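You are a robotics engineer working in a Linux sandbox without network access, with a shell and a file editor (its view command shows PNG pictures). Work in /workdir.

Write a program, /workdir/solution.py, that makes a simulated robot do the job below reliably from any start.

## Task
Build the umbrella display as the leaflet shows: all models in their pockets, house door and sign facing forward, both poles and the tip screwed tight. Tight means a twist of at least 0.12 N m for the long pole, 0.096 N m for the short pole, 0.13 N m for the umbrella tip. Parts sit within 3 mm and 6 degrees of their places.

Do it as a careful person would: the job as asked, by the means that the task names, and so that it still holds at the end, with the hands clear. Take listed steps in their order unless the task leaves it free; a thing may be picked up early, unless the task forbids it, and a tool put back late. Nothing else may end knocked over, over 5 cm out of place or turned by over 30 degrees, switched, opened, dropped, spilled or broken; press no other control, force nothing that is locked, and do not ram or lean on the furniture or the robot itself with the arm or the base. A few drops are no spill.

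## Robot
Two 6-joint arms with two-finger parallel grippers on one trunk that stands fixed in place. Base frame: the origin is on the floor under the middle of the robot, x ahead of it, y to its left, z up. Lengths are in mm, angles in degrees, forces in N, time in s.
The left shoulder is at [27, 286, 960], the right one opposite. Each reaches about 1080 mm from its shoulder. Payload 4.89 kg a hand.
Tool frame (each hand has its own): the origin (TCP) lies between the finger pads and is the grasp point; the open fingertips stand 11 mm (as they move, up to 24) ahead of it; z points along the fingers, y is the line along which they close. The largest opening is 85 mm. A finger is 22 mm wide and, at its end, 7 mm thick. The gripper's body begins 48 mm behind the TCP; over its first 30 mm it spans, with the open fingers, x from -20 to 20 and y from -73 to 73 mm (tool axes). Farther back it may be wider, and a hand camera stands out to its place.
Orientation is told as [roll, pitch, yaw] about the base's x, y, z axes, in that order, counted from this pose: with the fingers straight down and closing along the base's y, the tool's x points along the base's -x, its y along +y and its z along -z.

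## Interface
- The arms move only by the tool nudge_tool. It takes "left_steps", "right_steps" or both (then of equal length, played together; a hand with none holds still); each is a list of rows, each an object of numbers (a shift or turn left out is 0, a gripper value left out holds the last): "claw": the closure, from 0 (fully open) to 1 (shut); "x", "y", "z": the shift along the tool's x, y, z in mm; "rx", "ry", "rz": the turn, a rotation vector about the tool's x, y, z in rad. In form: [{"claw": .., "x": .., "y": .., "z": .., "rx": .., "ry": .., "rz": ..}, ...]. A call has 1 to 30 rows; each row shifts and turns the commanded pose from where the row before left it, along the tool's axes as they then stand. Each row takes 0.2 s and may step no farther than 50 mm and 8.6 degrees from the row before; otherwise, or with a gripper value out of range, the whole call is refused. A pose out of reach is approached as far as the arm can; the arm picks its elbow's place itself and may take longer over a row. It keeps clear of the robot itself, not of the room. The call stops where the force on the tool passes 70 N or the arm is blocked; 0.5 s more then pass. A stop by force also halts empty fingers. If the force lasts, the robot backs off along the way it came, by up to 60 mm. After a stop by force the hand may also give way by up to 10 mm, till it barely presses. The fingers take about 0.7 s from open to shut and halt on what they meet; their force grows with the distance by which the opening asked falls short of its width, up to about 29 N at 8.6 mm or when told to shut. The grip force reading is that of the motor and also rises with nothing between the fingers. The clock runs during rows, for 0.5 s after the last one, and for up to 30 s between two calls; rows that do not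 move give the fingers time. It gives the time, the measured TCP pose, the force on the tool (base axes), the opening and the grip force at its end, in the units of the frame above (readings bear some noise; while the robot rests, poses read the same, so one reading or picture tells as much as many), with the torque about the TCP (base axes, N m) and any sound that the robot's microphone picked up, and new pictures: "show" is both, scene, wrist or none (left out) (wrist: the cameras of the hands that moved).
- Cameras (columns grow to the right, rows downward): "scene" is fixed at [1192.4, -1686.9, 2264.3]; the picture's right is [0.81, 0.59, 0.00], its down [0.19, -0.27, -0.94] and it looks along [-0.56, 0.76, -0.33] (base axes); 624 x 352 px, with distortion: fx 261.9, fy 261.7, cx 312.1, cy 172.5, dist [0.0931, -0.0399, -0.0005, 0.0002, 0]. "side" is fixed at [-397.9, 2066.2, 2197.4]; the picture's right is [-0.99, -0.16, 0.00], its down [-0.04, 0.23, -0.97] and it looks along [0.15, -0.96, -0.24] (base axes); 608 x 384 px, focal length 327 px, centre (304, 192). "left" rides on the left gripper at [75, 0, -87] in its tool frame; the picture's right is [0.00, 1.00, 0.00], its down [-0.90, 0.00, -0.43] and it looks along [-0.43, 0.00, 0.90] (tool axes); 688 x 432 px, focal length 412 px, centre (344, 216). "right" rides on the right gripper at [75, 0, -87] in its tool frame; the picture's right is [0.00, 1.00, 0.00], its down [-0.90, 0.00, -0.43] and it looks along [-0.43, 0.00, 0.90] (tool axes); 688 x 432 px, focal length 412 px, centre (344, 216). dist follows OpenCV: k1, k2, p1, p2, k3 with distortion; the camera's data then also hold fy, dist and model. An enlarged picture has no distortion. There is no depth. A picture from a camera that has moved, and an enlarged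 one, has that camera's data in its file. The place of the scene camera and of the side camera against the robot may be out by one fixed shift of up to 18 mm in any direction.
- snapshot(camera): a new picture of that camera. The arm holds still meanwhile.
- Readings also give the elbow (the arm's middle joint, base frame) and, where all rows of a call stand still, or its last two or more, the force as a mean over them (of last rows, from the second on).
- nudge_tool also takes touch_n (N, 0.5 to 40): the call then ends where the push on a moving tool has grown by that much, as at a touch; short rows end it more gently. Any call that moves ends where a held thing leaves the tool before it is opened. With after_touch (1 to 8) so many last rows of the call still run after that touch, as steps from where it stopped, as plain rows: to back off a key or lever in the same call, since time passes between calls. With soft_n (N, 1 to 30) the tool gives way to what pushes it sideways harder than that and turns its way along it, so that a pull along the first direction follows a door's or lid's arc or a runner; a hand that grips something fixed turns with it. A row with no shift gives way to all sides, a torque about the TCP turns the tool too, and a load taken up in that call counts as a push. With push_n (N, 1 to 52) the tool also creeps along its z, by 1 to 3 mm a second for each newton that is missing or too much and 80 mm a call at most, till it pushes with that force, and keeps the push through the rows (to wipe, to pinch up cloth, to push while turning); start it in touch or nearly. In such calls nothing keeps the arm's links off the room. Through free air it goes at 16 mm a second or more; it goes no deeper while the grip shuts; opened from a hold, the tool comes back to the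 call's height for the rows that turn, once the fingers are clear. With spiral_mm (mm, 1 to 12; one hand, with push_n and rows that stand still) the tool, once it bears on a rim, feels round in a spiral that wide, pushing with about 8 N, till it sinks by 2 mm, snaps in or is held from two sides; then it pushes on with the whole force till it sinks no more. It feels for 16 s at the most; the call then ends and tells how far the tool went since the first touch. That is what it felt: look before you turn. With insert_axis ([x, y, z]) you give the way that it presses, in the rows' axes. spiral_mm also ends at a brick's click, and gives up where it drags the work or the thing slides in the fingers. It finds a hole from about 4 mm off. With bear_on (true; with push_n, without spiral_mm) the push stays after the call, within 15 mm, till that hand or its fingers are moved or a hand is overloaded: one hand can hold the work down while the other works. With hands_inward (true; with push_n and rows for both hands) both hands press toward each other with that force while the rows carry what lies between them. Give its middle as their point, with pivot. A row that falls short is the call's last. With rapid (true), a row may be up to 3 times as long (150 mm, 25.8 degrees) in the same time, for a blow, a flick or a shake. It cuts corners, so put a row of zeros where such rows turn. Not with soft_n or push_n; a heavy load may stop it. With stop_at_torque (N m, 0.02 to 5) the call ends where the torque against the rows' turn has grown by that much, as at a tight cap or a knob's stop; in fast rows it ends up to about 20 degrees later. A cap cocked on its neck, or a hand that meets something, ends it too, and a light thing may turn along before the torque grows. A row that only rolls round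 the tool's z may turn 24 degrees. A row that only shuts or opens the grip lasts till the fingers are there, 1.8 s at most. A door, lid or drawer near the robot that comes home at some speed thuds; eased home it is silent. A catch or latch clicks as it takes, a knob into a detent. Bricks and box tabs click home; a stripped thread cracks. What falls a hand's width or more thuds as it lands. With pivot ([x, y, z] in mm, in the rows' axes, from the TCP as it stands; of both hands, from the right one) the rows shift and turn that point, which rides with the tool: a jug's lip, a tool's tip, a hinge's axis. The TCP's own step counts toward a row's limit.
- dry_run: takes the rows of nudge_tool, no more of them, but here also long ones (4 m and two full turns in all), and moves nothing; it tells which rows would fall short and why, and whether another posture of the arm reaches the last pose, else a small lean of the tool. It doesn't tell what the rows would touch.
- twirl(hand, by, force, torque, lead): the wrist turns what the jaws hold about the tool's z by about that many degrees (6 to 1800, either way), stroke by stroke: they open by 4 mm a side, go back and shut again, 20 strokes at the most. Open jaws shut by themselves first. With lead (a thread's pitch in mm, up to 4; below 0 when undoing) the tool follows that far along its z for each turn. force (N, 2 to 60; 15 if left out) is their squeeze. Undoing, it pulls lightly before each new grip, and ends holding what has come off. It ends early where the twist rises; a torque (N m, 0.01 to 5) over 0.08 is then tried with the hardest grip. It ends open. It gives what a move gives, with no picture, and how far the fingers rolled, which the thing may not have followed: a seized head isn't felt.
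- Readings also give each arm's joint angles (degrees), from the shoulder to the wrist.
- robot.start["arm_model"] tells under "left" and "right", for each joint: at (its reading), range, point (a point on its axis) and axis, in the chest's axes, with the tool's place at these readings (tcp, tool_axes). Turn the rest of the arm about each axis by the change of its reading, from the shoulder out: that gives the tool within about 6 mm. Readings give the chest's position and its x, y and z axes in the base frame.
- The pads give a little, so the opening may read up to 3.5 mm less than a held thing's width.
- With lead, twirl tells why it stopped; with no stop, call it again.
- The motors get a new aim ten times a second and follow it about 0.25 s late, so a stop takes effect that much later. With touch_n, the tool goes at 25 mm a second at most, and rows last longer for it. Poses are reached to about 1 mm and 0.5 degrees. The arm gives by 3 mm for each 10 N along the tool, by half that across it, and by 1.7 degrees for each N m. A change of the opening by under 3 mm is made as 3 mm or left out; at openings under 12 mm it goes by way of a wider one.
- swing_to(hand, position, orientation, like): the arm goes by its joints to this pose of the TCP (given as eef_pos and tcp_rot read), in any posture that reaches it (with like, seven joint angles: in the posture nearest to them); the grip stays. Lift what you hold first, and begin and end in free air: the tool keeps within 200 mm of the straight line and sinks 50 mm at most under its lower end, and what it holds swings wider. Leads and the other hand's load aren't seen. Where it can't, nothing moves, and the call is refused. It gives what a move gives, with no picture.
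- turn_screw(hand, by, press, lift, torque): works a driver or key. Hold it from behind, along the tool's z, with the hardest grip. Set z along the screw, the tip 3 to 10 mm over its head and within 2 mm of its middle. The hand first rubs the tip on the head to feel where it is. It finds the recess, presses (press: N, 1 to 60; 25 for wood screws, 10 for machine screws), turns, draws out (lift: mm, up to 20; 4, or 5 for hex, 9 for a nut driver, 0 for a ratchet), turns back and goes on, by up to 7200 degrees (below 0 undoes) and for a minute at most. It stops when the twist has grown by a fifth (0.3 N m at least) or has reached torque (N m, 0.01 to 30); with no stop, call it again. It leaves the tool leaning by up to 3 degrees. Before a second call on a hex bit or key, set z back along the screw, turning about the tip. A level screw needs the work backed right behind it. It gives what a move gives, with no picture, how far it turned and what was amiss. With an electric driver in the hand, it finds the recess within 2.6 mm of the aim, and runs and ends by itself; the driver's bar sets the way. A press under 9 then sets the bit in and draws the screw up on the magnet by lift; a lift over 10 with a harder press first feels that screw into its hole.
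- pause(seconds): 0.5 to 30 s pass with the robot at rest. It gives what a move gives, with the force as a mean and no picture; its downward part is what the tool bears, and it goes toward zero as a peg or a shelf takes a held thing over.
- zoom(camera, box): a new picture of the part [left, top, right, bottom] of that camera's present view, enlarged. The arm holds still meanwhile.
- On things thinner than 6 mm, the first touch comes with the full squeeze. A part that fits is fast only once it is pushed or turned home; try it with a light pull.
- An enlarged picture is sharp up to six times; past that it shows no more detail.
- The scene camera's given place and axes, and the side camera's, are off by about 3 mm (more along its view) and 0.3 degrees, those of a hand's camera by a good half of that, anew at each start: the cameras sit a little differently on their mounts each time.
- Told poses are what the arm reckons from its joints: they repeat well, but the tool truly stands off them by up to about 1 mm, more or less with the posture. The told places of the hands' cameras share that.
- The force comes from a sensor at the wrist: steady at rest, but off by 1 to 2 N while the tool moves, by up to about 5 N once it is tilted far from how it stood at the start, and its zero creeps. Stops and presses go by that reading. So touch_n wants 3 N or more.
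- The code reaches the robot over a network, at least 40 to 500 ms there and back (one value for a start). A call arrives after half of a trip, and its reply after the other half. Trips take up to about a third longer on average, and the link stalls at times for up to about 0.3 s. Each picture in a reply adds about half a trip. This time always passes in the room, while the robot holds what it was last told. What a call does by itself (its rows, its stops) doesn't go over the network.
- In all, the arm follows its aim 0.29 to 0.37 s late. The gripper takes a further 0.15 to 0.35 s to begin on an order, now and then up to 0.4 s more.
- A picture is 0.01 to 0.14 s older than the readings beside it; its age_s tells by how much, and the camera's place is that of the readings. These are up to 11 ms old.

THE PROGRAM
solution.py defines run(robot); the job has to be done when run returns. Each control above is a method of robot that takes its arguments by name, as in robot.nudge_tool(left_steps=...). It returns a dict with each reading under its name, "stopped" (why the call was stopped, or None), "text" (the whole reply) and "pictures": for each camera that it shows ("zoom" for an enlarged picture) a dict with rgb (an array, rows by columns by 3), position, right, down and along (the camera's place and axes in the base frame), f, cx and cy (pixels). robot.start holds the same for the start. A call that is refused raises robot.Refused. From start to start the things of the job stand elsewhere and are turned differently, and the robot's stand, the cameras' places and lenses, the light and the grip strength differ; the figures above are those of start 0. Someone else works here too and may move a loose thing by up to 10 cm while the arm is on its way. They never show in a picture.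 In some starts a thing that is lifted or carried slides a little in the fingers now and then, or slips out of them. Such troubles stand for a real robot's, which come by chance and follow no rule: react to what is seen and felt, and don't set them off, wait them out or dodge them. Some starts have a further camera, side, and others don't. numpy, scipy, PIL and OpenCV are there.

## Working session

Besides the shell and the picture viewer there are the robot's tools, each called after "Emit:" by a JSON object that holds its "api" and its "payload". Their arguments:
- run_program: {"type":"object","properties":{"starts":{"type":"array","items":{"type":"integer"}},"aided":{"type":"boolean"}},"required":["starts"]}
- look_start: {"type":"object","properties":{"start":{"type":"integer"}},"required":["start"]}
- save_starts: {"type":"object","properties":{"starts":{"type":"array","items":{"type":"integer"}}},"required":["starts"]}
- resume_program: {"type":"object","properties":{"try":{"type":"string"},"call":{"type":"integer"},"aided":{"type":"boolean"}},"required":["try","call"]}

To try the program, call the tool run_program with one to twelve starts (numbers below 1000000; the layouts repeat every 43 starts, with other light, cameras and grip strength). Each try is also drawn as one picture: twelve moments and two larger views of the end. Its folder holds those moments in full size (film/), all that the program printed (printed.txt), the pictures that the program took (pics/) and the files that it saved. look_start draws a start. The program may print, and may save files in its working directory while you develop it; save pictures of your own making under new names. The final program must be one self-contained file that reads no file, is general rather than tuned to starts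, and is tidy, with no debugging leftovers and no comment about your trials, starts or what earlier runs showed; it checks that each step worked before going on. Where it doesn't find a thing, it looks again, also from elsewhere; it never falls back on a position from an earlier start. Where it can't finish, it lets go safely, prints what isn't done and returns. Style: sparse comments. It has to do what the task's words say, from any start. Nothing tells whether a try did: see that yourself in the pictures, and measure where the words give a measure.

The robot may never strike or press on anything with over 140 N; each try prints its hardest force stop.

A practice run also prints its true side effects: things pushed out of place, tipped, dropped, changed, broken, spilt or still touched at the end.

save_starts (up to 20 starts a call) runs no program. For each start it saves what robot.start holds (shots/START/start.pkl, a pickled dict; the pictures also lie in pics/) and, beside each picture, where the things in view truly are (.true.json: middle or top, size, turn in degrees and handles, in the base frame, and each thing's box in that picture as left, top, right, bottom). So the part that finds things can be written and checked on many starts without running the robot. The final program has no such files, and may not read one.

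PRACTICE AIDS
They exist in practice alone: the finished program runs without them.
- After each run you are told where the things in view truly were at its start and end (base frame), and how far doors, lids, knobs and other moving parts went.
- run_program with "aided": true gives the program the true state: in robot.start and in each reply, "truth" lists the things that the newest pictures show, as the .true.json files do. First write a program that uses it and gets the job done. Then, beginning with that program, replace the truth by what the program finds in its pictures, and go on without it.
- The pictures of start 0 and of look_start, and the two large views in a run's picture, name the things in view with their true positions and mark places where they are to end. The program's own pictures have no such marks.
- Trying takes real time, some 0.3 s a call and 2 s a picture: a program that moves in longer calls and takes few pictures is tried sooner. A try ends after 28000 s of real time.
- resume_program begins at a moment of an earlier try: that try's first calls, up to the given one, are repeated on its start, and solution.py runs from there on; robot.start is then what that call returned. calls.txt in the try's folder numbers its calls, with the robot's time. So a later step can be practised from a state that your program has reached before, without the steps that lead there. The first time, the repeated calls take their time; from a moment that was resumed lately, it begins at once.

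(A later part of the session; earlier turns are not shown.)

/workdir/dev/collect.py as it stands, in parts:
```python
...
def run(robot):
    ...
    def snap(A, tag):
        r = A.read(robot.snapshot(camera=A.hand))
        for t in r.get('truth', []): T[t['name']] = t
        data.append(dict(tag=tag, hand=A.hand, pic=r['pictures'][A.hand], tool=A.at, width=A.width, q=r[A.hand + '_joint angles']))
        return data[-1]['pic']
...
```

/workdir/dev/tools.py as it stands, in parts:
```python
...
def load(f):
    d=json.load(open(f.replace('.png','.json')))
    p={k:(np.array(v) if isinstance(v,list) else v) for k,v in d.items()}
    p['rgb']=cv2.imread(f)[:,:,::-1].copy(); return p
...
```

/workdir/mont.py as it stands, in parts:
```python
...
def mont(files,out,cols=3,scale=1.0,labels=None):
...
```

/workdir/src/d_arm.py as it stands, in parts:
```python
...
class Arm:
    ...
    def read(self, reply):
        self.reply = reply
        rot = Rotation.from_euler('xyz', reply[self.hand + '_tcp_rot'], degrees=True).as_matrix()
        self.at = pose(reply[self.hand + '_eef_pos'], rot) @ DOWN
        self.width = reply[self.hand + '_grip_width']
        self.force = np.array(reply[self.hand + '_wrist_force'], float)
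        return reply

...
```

```bash
cd /workdir; cat dev/tools.py; cat mont.py; cat tab.py; ls shots/0 shots/0/pics; cat shots/0/pics/000_left.true.json | head -c 3000
```

```text
import json,cv2,glob,numpy as np
def load(f):
    d=json.load(open(f.replace('.png','.json')))
    p={k:(np.array(v) if isinstance(v,list) else v) for k,v in d.items()}
    p['rgb']=cv2.imread(f)[:,:,::-1].copy(); return p
def proj(pic, P):
    d = np.asarray(P, float) - pic['position']
    z = d @ pic['along']
    return np.stack([pic['cx'] + pic['f'] * (d @ pic['right']) / z, pic['cy'] + pic['f'] * (d @ pic['down']) / z], -1)
def ortho(pic,O,ex,ey,w,h,s,grid=10):
    xs=(np.arange(int(w*s))-w*s/2)/s; ys=-(np.arange(int(h*s))-h*s/2)/s
    P=np.asarray(O,float)+xs[None,:,None]*np.asarray(ex,float)+ys[:,None,None]*np.asarray(ey,float)
    uv=proj(pic,P).astype(np.float32)-0.5
    im=cv2.remap(pic['rgb'],uv[...,0],uv[...,1],cv2.INTER_CUBIC)[:,:,::-1].copy()
    if grid:
        for g in range(-300,301,grid):
            u=int(round(g*s+w*s/2)); v=int(round(-g*s+h*s/2))
            for g2 in range(-300,301,grid):
                cv2.circle(im,(u,int(round(-g2*s+h*s/2))),1,(0,0,255),-1)
            cv2.putText(im,str(g),(u-8,10),0,0.35,(0,255,255),1); cv2.putText(im,str(g),(0,v+3),0,0.35,(0,255,255),1)
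    return im
import sys,cv2,numpy as np
def mont(files,out,cols=3,scale=1.0,labels=None):
    ims=[cv2.imread(f) if isinstance(f,str) else f for f in files]
    h=max(i.shape[0] for i in ims); w=max(i.shape[1] for i in ims)
    rows=(len(ims)+cols-1)//cols
    M=np.zeros((rows*h,cols*w,3),np.uint8)
    for k,i in enumerate(ims):
        i=i.copy()
        lab=labels[k] if labels else (files[k] if isinstance(files[k],str) else str(k))
        cv2.putText(i,lab[-34:],(3,14),0,0.5,(0,255,255),1)
        M[k//cols*h:k//cols*h+i.shape[0],k%cols*w:k%cols*w+i.shape[1]]=i
    if scale!=1: M=cv2.resize(M,None,fx=scale,fy=scale,interpolation=cv2.INTER_AREA if scale<1 else cv2.INTER_CUBIC)
    cv2.imwrite(out,M)
if __name__=='__main__':
    mont(sys.argv[4:],sys.argv[1],int(sys.argv[2]),float(sys.argv[3]))
import json,glob,pickle,numpy as np
rows={}
for s in range(32):
    th={}
    for f in glob.glob(f'shots/{s}/pics/*.true.json'):
        for t in json.load(open(f))['things']: th[t['name']]=t
    d=pickle.load(open(f'shots/{s}/start.pkl','rb'))
    print(s,'L',d['left_eef_pos'],d['left_tcp_rot'],'R',d['right_eef_pos'],d['right_tcp_rot'],'scene',d['pictures']['scene']['position'],d['pictures']['scene']['f'],d['pictures']['scene']['rgb'].shape,d['pictures']['left']['f'],d['pictures']['left']['rgb'].shape,d['chest position'], d['pictures']['left'].get('dist'))
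    for n,t in th.items(): rows.setdefault(n,[]).append((s,t))
for n,l in rows.items():
    print(n)
    for s,t in l: print('  ',s,t['centre'],t['size'],t['yaw'],t['tilt'],t['foot_top_z'],{k:v for k,v in t.items() if k not in('name','centre','size','yaw','tilt','foot_top_z','box')})
shots/0:
pics
start.pkl

shots/0/pics:
000_left.json
000_left.png
000_left.true.json
000_right.json
000_right.png
000_right.true.json
000_scene.json
000_scene.png
000_scene.true.json
000_side.json
000_side.png
000_side.true.json
{"time_s": 0.0, "things": [{"name": "display house", "centre": [889.0, -81.0, 763.0], "size": [44.0, 40.0, 47.0], "yaw": -31.0, "tilt": 0, "foot_top_z": [740.0, 787.0]}, {"name": "display boat", "centre": [614.0, -132.0, 755.0], "size": [28.0, 66.0, 31.0], "yaw": -130.0, "tilt": 0, "foot_top_z": [740.0, 771.0], "box": [0, 171, 40, 244]}, {"name": "display car", "centre": [618.0, 133.0, 755.0], "size": [72.0, 30.0, 31.0], "yaw": 160.0, "tilt": 0, "foot_top_z": [740.0, 771.0], "box": [278, 169, 336, 256]}, {"name": "display sign", "centre": [587.0, 315.0, 760.0], "size": [110.0, 14.0, 40.0], "yaw": -137.0, "tilt": 0, "foot_top_z": [740.0, 780.0], "box": [471, 126, 576, 245]}, {"name": "foot ring", "centre": [638.0, -65.0, 745.0], "size": [30.0, 30.0, 10.0], "yaw": -6.0, "tilt": 0, "foot_top_z": [740.0, 750.0], "box": [69, 216, 109, 250]}, {"name": "umbrella canopy", "centre": [798.0, 382.0, 768.0], "size": [164.0, 164.0, 57.0], "yaw": -161.0, "tilt": 0, "foot_top_z": [740.0, 797.0], "box": [467, 303, 621, 414]}, {"name": "long pole", "centre": [763.0, -153.0, 789.0], "size": [16.0, 16.0, 79.0], "yaw": -106.0, "tilt": 0, "foot_top_z": [750.0, 829.0], "box": [0, 337, 43, 392]}, {"name": "short pole", "centre": [777.0, -103.0, 788.0], "size": [16.0, 16.0, 77.0], "yaw": -106.0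, "tilt": 0, "foot_top_z": [750.0, 827.0], "box": [48, 347, 91, 392]}, {"name": "umbrella tip", "centre": [787.0, -215.0, 755.0], "size": [18.0, 18.0, 30.0], "yaw": 27.0, "tilt": 0, "foot_top_z": [740.0, 770.0]}, {"name": "display base", "centre": [770.0, 105.0, 759.0], "size": [200.0, 170.0, 39.0], "yaw": -90.0, "tilt": 0, "foot_top_z": [740.0, 779.0], "box": [173, 274, 385, 412]}, {"name": "pole board", "centre": [777.0, -103.0, 753.0], "size": [150.0, 50.0, 26.0], "yaw": -106.0, "tilt": 0, "foot_top_z": [740.0, 766.0], "box": [10, 314, 104, 366]}]}
```

```bash
cd /workdir; python - <<'E'
s=open('dev/collect.py').read()
s=s.replace("r = A.read(robot.snapshot(camera=A.hand))","r = robot.snapshot(camera=A.hand)").replace("q=r[A.hand","q=A.reply[A.hand")
open('dev/collect.py','w').write(s)
E
cat src/a_head.py src/d_arm.py dev/collect.py > solution.py
```

```text
(no output)
```

Emit:
{"api": "run_program", "payload": {"starts": [0], "aided": true}}

```text
start 0: the program ran to its end; ended at 98 s after 63 calls; force stops 0; side effects: none; picture: runs/015_start0/film.png
truly, at the start (base frame, mm): display house middle [889.0, -81.0, 763.0], turned -31.0 degrees; display boat middle [614.0, -132.0, 755.0], turned -130.0 degrees; display car middle [618.0, 133.0, 755.0], turned 160.0 degrees; display sign middle [587.0, 315.0, 760.0], turned -137.0 degrees; foot ring middle [638.0, -65.0, 745.0], turned -6.0 degrees; umbrella canopy middle [798.0, 382.0, 768.0], turned -161.0 degrees; long pole middle [763.0, -153.0, 789.0], turned -106.0 degrees; short pole middle [777.0, -103.0, 788.0], turned -106.0 degrees; umbrella tip middle [787.0, -215.0, 755.0], turned 27.0 degrees; display base middle [770.0, 105.0, 759.0], turned -90.0 degrees; pole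 board middle [777.0, -103.0, 753.0], turned -106.0 degrees
truly, at the end (base frame, mm): display house middle [889.0, -81.0, 763.0], turned -31.0 degrees; display boat middle [614.0, -132.0, 755.0], turned -130.0 degrees; display car middle [618.0, 133.0, 755.0], turned 160.0 degrees; display sign middle [587.0, 315.0, 760.0], turned -137.0 degrees; foot ring middle [638.0, -65.0, 745.0], turned -6.0 degrees; umbrella canopy middle [798.0, 382.0, 768.0], turned -161.0 degrees; long pole middle [763.0, -153.0, 789.0], turned -106.0 degrees; short pole middle [777.0, -103.0, 788.0], turned -106.0 degrees; umbrella tip middle [787.0, -215.0, 755.0], turned 27.0 degrees; driving monitor middle [695.0, 580.0, 768.0], turned -90.0 degrees; driving monitor middle [760.0, 580.0, 768.0], turned -90.0 degrees; plug-in holder middle [760.0, 558.0, 750.0], turned -90.0 degrees
```

Emit:
{"api": "run_program", "payload": {"starts": [1,2,3,4,6,7,9,16,19,23,27], "aided": true}}

```text
start 1: the program ran to its end; ended at 128 s after 63 calls; force stops 0; side effects: none; picture: runs/016_start1/film.png
truly, at the start (base frame, mm): display house middle [609.0, 105.0, 763.0], turned 81.0 degrees; display boat middle [590.0, -33.0, 755.0], turned -162.0 degrees; display car middle [686.0, -97.0, 755.0], turned 104.0 degrees; display sign middle [581.0, 419.0, 760.0], turned 118.0 degrees; foot ring middle [607.0, 196.0, 745.0], turned -34.0 degrees; umbrella canopy middle [776.0, 376.0, 768.0], turned -97.0 degrees; long pole middle [865.0, -107.0, 789.0], turned -92.0 degrees; short pole middle [867.0, -55.0, 788.0], turned -92.0 degrees; umbrella tip middle [710.0, 27.0, 749.0], turned 19.0 degrees; display base middle [770.0, 155.0, 759.0], turned -90.0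 degrees
truly, at the end (base frame, mm): display house middle [609.0, 105.0, 763.0], turned 81.0 degrees; display boat middle [590.0, -33.0, 755.0], turned -162.0 degrees; display car middle [686.0, -97.0, 755.0], turned 104.0 degrees; display sign middle [581.0, 419.0, 760.0], turned 118.0 degrees; foot ring middle [607.0, 196.0, 745.0], turned -34.0 degrees; umbrella canopy middle [776.0, 376.0, 768.0], turned -97.0 degrees; long pole middle [865.0, -107.0, 789.0], turned -92.0 degrees; short pole middle [867.0, -55.0, 788.0], turned -92.0 degrees; umbrella tip middle [710.0, 27.0, 749.0], turned 19.0 degrees; driving monitor middle [695.0, 630.0, 768.0], turned -90.0 degrees; memory stick middle [725.0, 575.0, 773.0], turned -90.0 degrees; driving monitor middle [760.0, 630.0, 768.0], turned -90.0 degrees; plug-in holder middle [760.0, 608.0, 750.0], turned -90.0 degrees; antenna middle [795.0, 575.0, 778.0], turned -90.0 degrees

start 2: the program ran to its end; ended at 114 s after 61 calls; force stops 0; side effects: none; picture: runs/016_start2/film.png
truly, at the start (base frame, mm): display house middle [439.0, -112.0, 763.0], turned -123.0 degrees; display boat middle [455.0, -220.0, 755.0], turned -19.0 degrees; display car middle [609.0, 102.0, 755.0], turned -124.0 degrees; display sign middle [667.0, 169.0, 760.0], turned 114.0 degrees; foot ring middle [780.0, 277.0, 745.0], turned 155.0 degrees; umbrella canopy middle [890.0, 93.0, 768.0], turned -123.0 degrees; long pole middle [595.0, -306.0, 789.0], turned -119.0 degrees; short pole middle [621.0, -260.0, 788.0], turned -119.0 degrees; umbrella tip middle [545.0, -211.0, 749.0], turned 147.0 degrees; pole board middle [621.0, -260.0, 753.0], turned -119.0 degrees; leaflet middle [845.0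, -300.0, 873.0], turned -139.0 degrees; display base middle [689.0, -46.0, 759.0], turned -135.0 degrees
truly, at the end (base frame, mm): display house middle [439.0, -112.0, 763.0], turned -123.0 degrees; display boat middle [455.0, -220.0, 755.0], turned -19.0 degrees; display car middle [609.0, 102.0, 755.0], turned -124.0 degrees; display sign middle [667.0, 169.0, 760.0], turned 114.0 degrees; umbrella canopy middle [890.0, 93.0, 768.0], turned -123.0 degrees; long pole middle [595.0, -306.0, 789.0], turned -119.0 degrees; short pole middle [621.0, -260.0, 788.0], turned -119.0 degrees; umbrella tip middle [545.0, -211.0, 749.0], turned 147.0 degrees; pole board middle [621.0, -260.0, 753.0], turned -119.0 degrees

start 3: the program ran to its end; ended at 118 s after 63 calls; force stops 0; side effects: none; picture: runs/016_start3/film.png
truly, at the start (base frame, mm): display house middle [798.0, -251.0, 763.0], turned -93.0 degrees; display boat middle [508.0, -139.0, 755.0], turned -145.0 degrees; display car middle [467.0, -22.0, 755.0], turned -18.0 degrees; display sign middle [466.0, 159.0, 760.0], turned -93.0 degrees; foot ring middle [615.0, 204.0, 745.0], turned 172.0 degrees; umbrella canopy middle [620.0, 336.0, 768.0], turned 179.0 degrees; long pole middle [627.0, -199.0, 789.0], turned -102.0 degrees; short pole middle [638.0, -148.0, 788.0], turned -102.0 degrees; umbrella tip middle [441.0, -141.0, 749.0], turned 14.0 degrees; pole board middle [638.0, -148.0, 753.0], turned -102.0 degrees; display base middle [620.0, 55.0, 759.0], turned -90.0 degrees; leaflet middle [878.0, 71.0, 873.0], turned -86.0 degrees; memory stick middle [575.0, 475.0, 773.0], turned -90.0 degrees
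truly, at the end (base frame, mm): display house middle [798.0, -251.0, 763.0], turned -93.0 degrees; display boat middle [508.0, -139.0, 755.0], turned -145.0 degrees; display car middle [467.0, -22.0, 755.0], turned -18.0 degrees; display sign middle [466.0, 159.0, 760.0], turned -93.0 degrees; umbrella canopy middle [620.0, 336.0, 768.0], turned 179.0 degrees; long pole middle [627.0, -199.0, 789.0], turned -102.0 degrees; short pole middle [638.0, -148.0, 788.0], turned -102.0 degrees; umbrella tip middle [441.0, -141.0, 749.0], turned 14.0 degrees; driving monitor middle [545.0, 530.0, 768.0], turned -90.0 degrees; driving monitor middle [610.0, 530.0, 768.0], turned -90.0 degrees; plug-in holder middle [610.0, 508.0, 750.0], turned -90.0 degrees; driving monitor middle [675.0, 530.0, 768.0], turned -90.0 degrees

start 4: the program ran to its end; ended at 118 s after 63 calls; force stops 0; side effects: none; picture: runs/016_start4/film.png
truly, at the start (base frame, mm): display house middle [853.0, -20.0, 763.0], turned -100.0 degrees; display boat middle [662.0, -37.0, 755.0], turned -19.0 degrees; display car middle [577.0, -69.0, 755.0], turned 93.0 degrees; display sign middle [563.0, 248.0, 760.0], turned -118.0 degrees; foot ring middle [669.0, 424.0, 745.0], turned 114.0 degrees; umbrella canopy middle [794.0, 372.0, 768.0], turned 95.0 degrees; long pole middle [790.0, -112.0, 789.0], turned -90.0 degrees; short pole middle [790.0, -60.0, 788.0], turned -90.0 degrees; umbrella tip middle [889.0, -73.0, 755.0], turned 17.0 degrees; memory stick middle [675.0, 575.0, 773.0], turned -90.0 degrees; antenna middle [745.0, 575.0, 778.0], turned -90.0 degrees; plug-in holder middle [710.0, 608.0, 750.0], turned -90.0 degrees; driving monitor middle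 [645.0, 630.0, 768.0], turned -90.0 degrees; driving monitor middle [710.0, 630.0, 768.0], turned -90.0 degrees; driving monitor middle [775.0, 630.0, 768.0], turned -90.0 degrees; display base middle [720.0, 155.0, 759.0], turned -90.0 degrees
truly, at the end (base frame, mm): display house middle [853.0, -20.0, 763.0], turned -100.0 degrees; display boat middle [662.0, -37.0, 755.0], turned -19.0 degrees; display car middle [577.0, -69.0, 755.0], turned 93.0 degrees; display sign middle [563.0, 248.0, 760.0], turned -118.0 degrees; foot ring middle [669.0, 424.0, 745.0], turned 114.0 degrees; umbrella canopy middle [794.0, 372.0, 768.0], turned 95.0 degrees; long pole middle [790.0, -112.0, 789.0], turned -90.0 degrees; short pole middle [790.0, -60.0, 788.0], turned -90.0 degrees; umbrella tip middle [889.0, -73.0, 755.0], turned 17.0 degrees; driving monitor middle [645.0, 630.0, 768.0], turned -90.0 degrees; memory stick middle [675.0, 575.0, 773.0], turned -90.0 degrees; driving monitor middle [710.0, 630.0, 768.0], turned -90.0 degrees; plug-in holder middle [710.0, 608.0, 750.0], turned -90.0 degrees; antenna middle [745.0, 575.0, 778.0], turned -90.0 degrees; driving monitor middle [775.0, 630.0, 768.0], turned -90.0 degrees

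start 6: the program ran to its end; ended at 123 s after 63 calls; force stops 0; side effects: none; picture: runs/016_start6/film.png
truly, at the start (base frame, mm): display house middle [614.0, 243.0, 763.0], turned 170.0 degrees; display boat middle [581.0, 119.0, 755.0], turned 15.0 degrees; display car middle [674.0, 29.0, 755.0], turned 130.0 degrees; display sign middle [647.0, 509.0, 760.0], turned 150.0 degrees; foot ring middle [669.0, 374.0, 745.0], turned 27.0 degrees; umbrella canopy middle [845.0, 447.0, 768.0], turned -84.0 degrees; long pole middle [821.0, -58.0, 789.0], turned -111.0 degrees; short pole middle [840.0, -10.0, 788.0], turned -111.0 degrees; memory stick middle [725.0, 625.0, 773.0], turned -90.0 degrees; antenna middle [795.0, 625.0, 778.0], turned -90.0 degrees; display base middle [770.0, 205.0, 759.0], turned -90.0 degrees; driving monitor middle [695.0, 680.0, 768.0], turned -90.0 degrees; plug-in holder middle [760.0, 658.0, 750.0], turned -90.0 degrees; driving monitor middle [760.0, 680.0, 768.0], turned -90.0 degrees; driving monitor middle [825.0, 680.0, 768.0], turned -90.0 degrees; pole board middle [840.0, -10.0, 753.0], turned -111.0 degrees
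truly, at the end (base frame, mm): display house middle [614.0, 243.0, 763.0], turned 170.0 degrees; display boat middle [581.0, 119.0, 755.0], turned 15.0 degrees; display car middle [674.0, 29.0, 755.0], turned 130.0 degrees; display sign middle [647.0, 509.0, 760.0], turned 150.0 degrees; umbrella canopy middle [845.0, 447.0, 768.0], turned -84.0 degrees; long pole middle [821.0, -58.0, 789.0], turned -111.0 degrees; short pole middle [840.0, -10.0, 788.0], turned -111.0 degrees; umbrella tip middle [895.0, 231.0, 749.0], turned 121.0 degrees; driving monitor middle [695.0, 680.0, 768.0], turned -90.0 degrees; driving monitor middle [760.0, 680.0, 768.0], turned -90.0 degrees; plug-in holder middle [760.0, 658.0, 750.0], turned -90.0 degrees

start 7: the program ran to its end; ended at 118 s after 63 calls; force stops 0; side effects: none; picture: runs/016_start7/film.png
truly, at the start (base frame, mm): display house middle [595.0, -4.0, 763.0], turned 41.0 degrees; display boat middle [605.0, -138.0, 755.0], turned -146.0 degrees; display car middle [728.0, -72.0, 755.0], turned 113.0 degrees; display sign middle [586.0, 127.0, 760.0], turned 105.0 degrees; foot ring middle [930.0, 186.0, 745.0], turned -43.0 degrees; umbrella canopy middle [771.0, 348.0, 768.0], turned -168.0 degrees; long pole middle [905.0, -174.0, 789.0], turned -60.0 degrees; short pole middle [879.0, -129.0, 788.0], turned -60.0 degrees; umbrella tip middle [791.0, -135.0, 749.0], turned 167.0 degrees; display base middle [770.0, 105.0, 759.0], turned -90.0 degrees; pole board middle [879.0, -129.0, 753.0], turned -60.0 degrees; memory stick middle [725.0, 525.0, 773.0], turned -90.0 degrees
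truly, at the end (base frame, mm): display house middle [595.0, -4.0, 763.0], turned 41.0 degrees; display boat middle [605.0, -138.0, 755.0], turned -146.0 degrees; display car middle [728.0, -72.0, 755.0], turned 113.0 degrees; display sign middle [586.0, 127.0, 760.0], turned 105.0 degrees; foot ring middle [930.0, 186.0, 745.0], turned -43.0 degrees; umbrella canopy middle [771.0, 348.0, 768.0], turned -168.0 degrees; long pole middle [905.0, -174.0, 789.0], turned -60.0 degrees; short pole middle [879.0, -129.0, 788.0], turned -60.0 degrees; umbrella tip middle [791.0, -135.0, 749.0], turned 167.0 degrees; driving monitor middle [695.0, 580.0, 768.0], turned -90.0 degrees; driving monitor middle [760.0, 580.0, 768.0], turned -90.0 degrees; plug-in holder middle [760.0, 558.0, 750.0], turned -90.0 degrees

start 9: the program ran to its end; ended at 126 s after 62 calls; force stops 0; side effects: none; picture: runs/016_start9/film.png
truly, at the start (base frame, mm): display house middle [479.0, 57.0, 763.0], turned 97.0 degrees; display boat middle [499.0, -72.0, 755.0], turned -124.0 degrees; display car middle [605.0, -8.0, 755.0], turned 9.0 degrees; display sign middle [460.0, 257.0, 760.0], turned 70.0 degrees; umbrella canopy middle [597.0, 386.0, 768.0], turned -1.0 degrees; long pole middle [773.0, -109.0, 789.0], turned -87.0 degrees; short pole middle [771.0, -57.0, 788.0], turned -87.0 degrees; umbrella tip middle [823.0, 53.0, 749.0], turned 178.0 degrees; display base middle [670.0, 155.0, 759.0], turned -90.0 degrees; pole board middle [771.0, -57.0, 753.0], turned -87.0 degrees; memory stick middle [625.0, 575.0, 773.0], turned -90.0 degrees; antenna middle [695.0, 575.0, 778.0], turned -90.0 degrees; plug-in holder middle [660.0, 608.0, 750.0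], turned -90.0 degrees; driving monitor middle [595.0, 630.0, 768.0], turned -90.0 degrees; driving monitor middle [660.0, 630.0, 768.0], turned -90.0 degrees
truly, at the end (base frame, mm): display house middle [479.0, 57.0, 763.0], turned 97.0 degrees; display boat middle [499.0, -72.0, 755.0], turned -124.0 degrees; display car middle [605.0, -8.0, 755.0], turned 9.0 degrees; display sign middle [460.0, 257.0, 760.0], turned 70.0 degrees; foot ring middle [506.0, 134.0, 745.0], turned -52.0 degrees; umbrella canopy middle [597.0, 386.0, 768.0], turned -1.0 degrees; long pole middle [773.0, -109.0, 789.0], turned -87.0 degrees; short pole middle [771.0, -57.0, 788.0], turned -87.0 degrees; umbrella tip middle [823.0, 53.0, 749.0], turned 178.0 degrees; driving monitor middle [595.0, 630.0, 768.0], turned -90.0 degrees; driving monitor middle [660.0, 630.0, 768.0], turned -90.0 degrees; plug-in holder middle [660.0, 608.0, 750.0], turned -90.0 degrees; driving monitor middle [725.0, 630.0, 768.0], turned -90.0 degrees

start 16: the program ran to its end; ended at 117 s after 63 calls; force stops 0; side effects: none; picture: runs/016_start16/film.png
truly, at the start (base frame, mm): display house middle [600.0, 254.0, 763.0], turned 31.0 degrees; display boat middle [636.0, -43.0, 755.0], turned 42.0 degrees; display car middle [604.0, 158.0, 755.0], turned -17.0 degrees; display sign middle [656.0, 369.0, 760.0], turned 46.0 degrees; umbrella canopy middle [827.0, 474.0, 768.0], turned -14.0 degrees; long pole middle [817.0, -51.0, 789.0], turned -125.0 degrees; short pole middle [847.0, -8.0, 788.0], turned -125.0 degrees; umbrella tip middle [929.0, 323.0, 749.0], turned 101.0 degrees; memory stick middle [725.0, 625.0, 773.0], turned -90.0 degrees; antenna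 middle [795.0, 625.0, 778.0], turned -90.0 degrees; driving monitor middle [695.0, 680.0, 768.0], turned -90.0 degrees; display base middle [770.0, 205.0, 759.0], turned -90.0 degrees; driving monitor middle [760.0, 680.0, 768.0], turned -90.0 degrees; plug-in holder middle [760.0, 658.0, 750.0], turned -90.0 degrees; pole board middle [847.0, -8.0, 753.0], turned -125.0 degrees; driving monitor middle [825.0, 680.0, 768.0], turned -90.0 degrees
truly, at the end (base frame, mm): display house middle [600.0, 254.0, 763.0], turned 31.0 degrees; display boat middle [636.0, -43.0, 755.0], turned 42.0 degrees; display car middle [604.0, 158.0, 755.0], turned -17.0 degrees; display sign middle [656.0, 369.0, 760.0], turned 46.0 degrees; foot ring middle [904.0, 192.0, 745.0], turned -27.0 degrees; umbrella canopy middle [827.0, 474.0, 768.0], turned -14.0 degrees; long pole middle [817.0, -51.0, 789.0], turned -125.0 degrees; short pole middle [847.0, -8.0, 788.0], turned -125.0 degrees; umbrella tip middle [929.0, 323.0, 749.0], turned 101.0 degrees; driving monitor middle [695.0, 680.0, 768.0], turned -90.0 degrees; driving monitor middle [760.0, 680.0, 768.0], turned -90.0 degrees; plug-in holder middle [760.0, 658.0, 750.0], turned -90.0 degrees

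start 19: the program ran to its end; ended at 102 s after 63 calls; force stops 0; side effects: none; picture: runs/016_start19/film.png
truly, at the start (base frame, mm): display house middle [443.0, -167.0, 763.0], turned -94.0 degrees; display boat middle [463.0, 118.0, 755.0], turned 59.0 degrees; display car middle [381.0, -60.0, 755.0], turned -5.0 degrees; display sign middle [665.0, 320.0, 760.0], turned -123.0 degrees; foot ring middle [535.0, 270.0, 745.0], turned -146.0 degrees; umbrella canopy middle [801.0, 193.0, 768.0], turned 15.0 degrees; long pole middle [478.0, -240.0, 789.0], turned -132.0 degrees; short pole middle [513.0, -202.0, 788.0], turned -132.0 degrees; pole board middle [513.0, -202.0, 753.0], turned -132.0 degrees; display base middle [619.0, 25.0, 759.0], turned -135.0 degrees; leaflet middle [835.0, -174.0, 873.0], turned -145.0 degrees
truly, at the end (base frame, mm): display house middle [443.0, -167.0, 763.0], turned -94.0 degrees; display boat middle [463.0, 118.0, 755.0], turned 59.0 degrees; display car middle [381.0, -60.0, 755.0], turned -5.0 degrees; display sign middle [665.0, 320.0, 760.0], turned -123.0 degrees; umbrella canopy middle [801.0, 193.0, 768.0], turned 15.0 degrees; long pole middle [478.0, -240.0, 789.0], turned -132.0 degrees; short pole middle [513.0, -202.0, 788.0], turned -132.0 degrees; pole board middle [513.0, -202.0, 753.0], turned -132.0 degrees

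start 23: the program ran to its end; ended at 100 s after 61 calls; force stops 0; side effects: none; picture: runs/016_start23/film.png
truly, at the start (base frame, mm): display house middle [985.0, -103.0, 763.0], turned -140.0 degrees; display boat middle [693.0, -104.0, 755.0], turned -82.0 degrees; display car middle [557.0, -11.0, 755.0], turned 178.0 degrees; display sign middle [507.0, 123.0, 760.0], turned -108.0 degrees; foot ring middle [837.0, 183.0, 745.0], turned -11.0 degrees; umbrella canopy middle [697.0, 356.0, 768.0], turned -145.0 degrees; long pole middle [790.0, -162.0, 789.0], turned -90.0 degrees; short pole middle [790.0, -110.0, 788.0], turned -90.0 degrees; umbrella tip middle [585.0, 117.0, 749.0], turned -180.0 degrees; pole board middle [790.0, -110.0, 753.0], turned -90.0 degrees; memory stick middle [675.0, 525.0, 773.0], turned -90.0 degrees; antenna middle [745.0, 525.0, 778.0], turned -90.0 degrees; driving monitor middle [645.0, 580.0, 768.0], turned -90.0 degrees; driving monitor middle [710.0, 580.0, 768.0], turned -90.0 degrees; plug-in holder middle [710.0, 558.0, 750.0], turned -90.0 degrees; display base middle [720.0, 105.0, 759.0], turned -90.0 degrees
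truly, at the end (base frame, mm): display house middle [985.0, -103.0, 763.0], turned -140.0 degrees; display boat middle [693.0, -104.0, 755.0], turned -82.0 degrees; display car middle [557.0, -11.0, 755.0], turned 178.0 degrees; display sign middle [507.0, 123.0, 760.0], turned -108.0 degrees; foot ring middle [837.0, 183.0, 745.0], turned -11.0 degrees; umbrella canopy middle [697.0, 356.0, 768.0], turned -145.0 degrees; long pole middle [790.0, -162.0, 789.0], turned -90.0 degrees; short pole middle [790.0, -110.0, 788.0], turned -90.0 degrees; umbrella tip middle [585.0, 117.0, 749.0], turned -180.0 degrees; driving monitor middle [645.0, 580.0, 768.0], turned -90.0 degrees; driving monitor middle [710.0, 580.0, 768.0], turned -90.0 degrees; plug-in holder middle [710.0, 558.0, 750.0], turned -90.0 degrees; driving monitor middle [775.0, 580.0, 768.0], turned -90.0 degrees

start 27: the program ran to its end; ended at 112 s after 63 calls; force stops 0; side effects: none; picture: runs/016_start27/film.png
truly, at the start (base frame, mm): display house middle [680.0, -148.0, 763.0], turned 93.0 degrees; display boat middle [570.0, -128.0, 755.0], turned -62.0 degrees; display car middle [522.0, 28.0, 755.0], turned -40.0 degrees; display sign middle [568.0, 369.0, 760.0], turned 141.0 degrees; foot ring middle [572.0, 256.0, 745.0], turned 47.0 degrees; umbrella canopy middle [796.0, 309.0, 768.0], turned -75.0 degrees; long pole middle [764.0, -223.0, 789.0], turned -90.0 degrees; short pole middle [764.0, -171.0, 788.0], turned -90.0 degrees; umbrella tip middle [799.0, -133.0, 751.0], turned 33.0 degrees; display base middle [720.0, 55.0, 759.0], turned -90.0 degrees; pole board middle [764.0, -171.0, 753.0], turned -90.0 degrees; memory stick middle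 [675.0, 475.0, 773.0], turned -90.0 degrees; antenna middle [745.0, 475.0, 778.0], turned -90.0 degrees; driving monitor middle [645.0, 530.0, 768.0], turned -90.0 degrees; plug-in holder middle [710.0, 508.0, 750.0], turned -90.0 degrees; driving monitor middle [710.0, 530.0, 768.0], turned -90.0 degrees
truly, at the end (base frame, mm): display house middle [680.0, -148.0, 763.0], turned 93.0 degrees; display boat middle [570.0, -128.0, 755.0], turned -62.0 degrees; display car middle [522.0, 28.0, 755.0], turned -40.0 degrees; display sign middle [568.0, 369.0, 760.0], turned 141.0 degrees; umbrella canopy middle [796.0, 309.0, 768.0], turned -75.0 degrees; long pole middle [764.0, -223.0, 789.0], turned -90.0 degrees; short pole middle [764.0, -171.0, 788.0], turned -90.0 degrees; umbrella tip middle [799.0, -133.0, 751.0], turned 33.0 degrees; driving monitor middle [645.0, 530.0, 768.0], turned -90.0 degrees; driving monitor middle [710.0, 530.0, 768.0], turned -90.0 degrees; plug-in holder middle [710.0, 508.0, 750.0], turned -90.0 degrees; driving monitor middle [775.0, 530.0, 768.0], turned -90.0 degrees
```

```bash
cd /workdir
ls runs/016_start1; python - <<'E'
import pickle,glob,numpy as np,cv2
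from mont import mont
import os
fs=sorted(glob.glob('runs/01[56]_start*/**/data.pkl',recursive=True))
print(fs)
d=pickle.load(open(fs[1],'rb'))
for e in d['data']: print(e['tag'],e['hand'],e['pic']['rgb'].shape,round(e['pic']['f'],1),e['pic']['cx'],e['pic']['cy'])
ims=[]
for f in fs:
    d=pickle.load(open(f,'rb'))
    ims.append([e for e in d['data'] if e['tag']=='base'][1]['pic']['rgb'][::-1,::-1,::-1])
mont(ims,'pics/m.png',3,0.8)
E
```

```text
calls.txt
data.pkl
film
film.png
pics
printed.txt
solution.py
['runs/015_start0/data.pkl', 'runs/016_start1/data.pkl', 'runs/016_start16/data.pkl', 'runs/016_start19/data.pkl', 'runs/016_start2/data.pkl', 'runs/016_start23/data.pkl', 'runs/016_start27/data.pkl', 'runs/016_start3/data.pkl', 'runs/016_start4/data.pkl', 'runs/016_start6/data.pkl', 'runs/016_start7/data.pkl', 'runs/016_start9/data.pkl']
survey left (432, 688, 3) 412.4 344.0 216.0
survey right (432, 688, 3) 412.4 344.0 216.0
survey left (432, 688, 3) 412.4 344.0 216.0
survey right (432, 688, 3) 412.4 344.0 216.0
survey left (432, 688, 3) 412.4 344.0 216.0
survey right (432, 688, 3) 412.4 344.0 216.0
base left (432, 688, 3) 412.4 344.0 216.0
base left (432, 688, 3) 412.4 344.0 216.0
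base left (432, 688, 3) 412.4 344.0 216.0
base left (432, 688, 3) 412.4 344.0 216.0
base left (432, 688, 3) 412.4 344.0 216.0
base left (432, 688, 3) 412.4 344.0 216.0
display house left (432, 688, 3) 1139.6 345.4 232.6
display house left (432, 688, 3) 1139.6 345.4 232.6
display sign left (432, 688, 3) 578.5 344.7 224.4
display sign left (432, 688, 3) 578.5 344.7 224.4
foot ring left (432, 688, 3) 1533.8 345.9 238.3
foot ring left (432, 688, 3) 1533.8 345.9 238.3
umbrella canopy left (432, 688, 3) 415.4 344.5 217.6
umbrella canopy left (432, 688, 3) 415.4 344.5 217.6
umbrella tip left (432, 688, 3) 1533.8 345.9 238.3
umbrella tip left (432, 688, 3) 1533.8 345.9 238.3
display boat right (432, 688, 3) 882.0 345.1 228.8
display boat right (432, 688, 3) 882.0 345.1 228.8
display car right (432, 688, 3) 824.9 345.0 228.0
display car right (432, 688, 3) 824.9 345.0 228.0
long pole right (432, 688, 3) 768.0 344.9 227.2
long pole right (432, 688, 3) 768.0 344.9 227.2
short pole right (432, 688, 3) 781.4 344.9 227.4
short pole right (432, 688, 3) 781.4 344.9 227.4
```

View /workdir/pics/m.png

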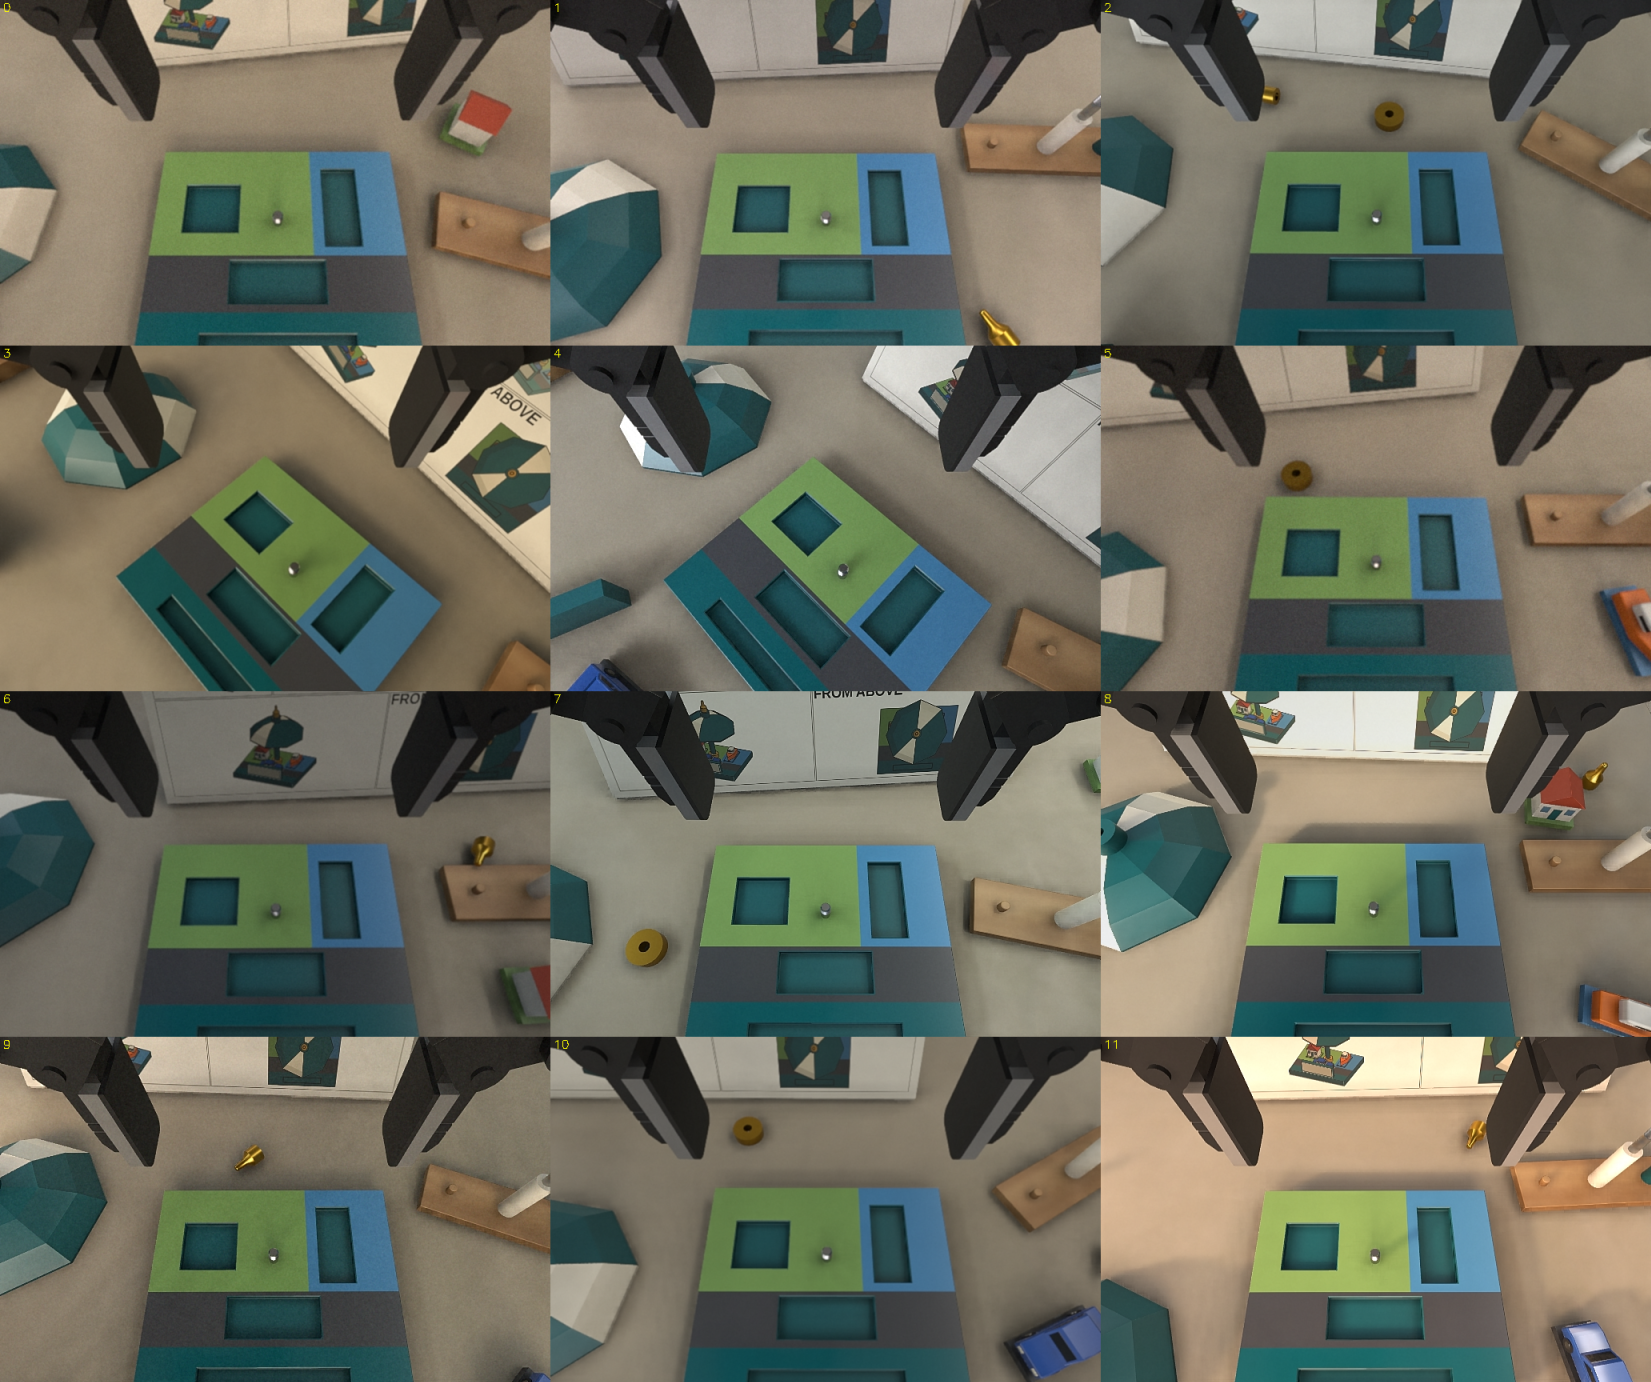

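```bash
cd /workdir; python - <<'E'
import pickle,glob,numpy as np,cv2
from mont import mont
fs=sorted(glob.glob('runs/01[56]_start*/**/data.pkl',recursive=True))
D=[pickle.load(open(f,'rb')) for f in fs]
ims=[]
for name in ('display house','display boat','display car','display sign'):
    l=[e['pic']['rgb'][::-1,::-1,::-1][:,128:560] for d in D for e in d['data'] if e['tag']==name]
    ims+=l[1:24:4]
mont(ims,'pics/m.png',6,0.65)
ims=[]
for name in ('umbrella tip','umbrella canopy','long pole','foot ring'):
    l=[e['pic']['rgb'][::-1,::-1,::-1][:,128:560] for d in D for e in d['data'] if e['tag']==name]
    ims+=(l[1:24:4]+l)[:6]
mont(ims,'pics/m2.png',6,0.65)
E
```

```text
(no output)
```

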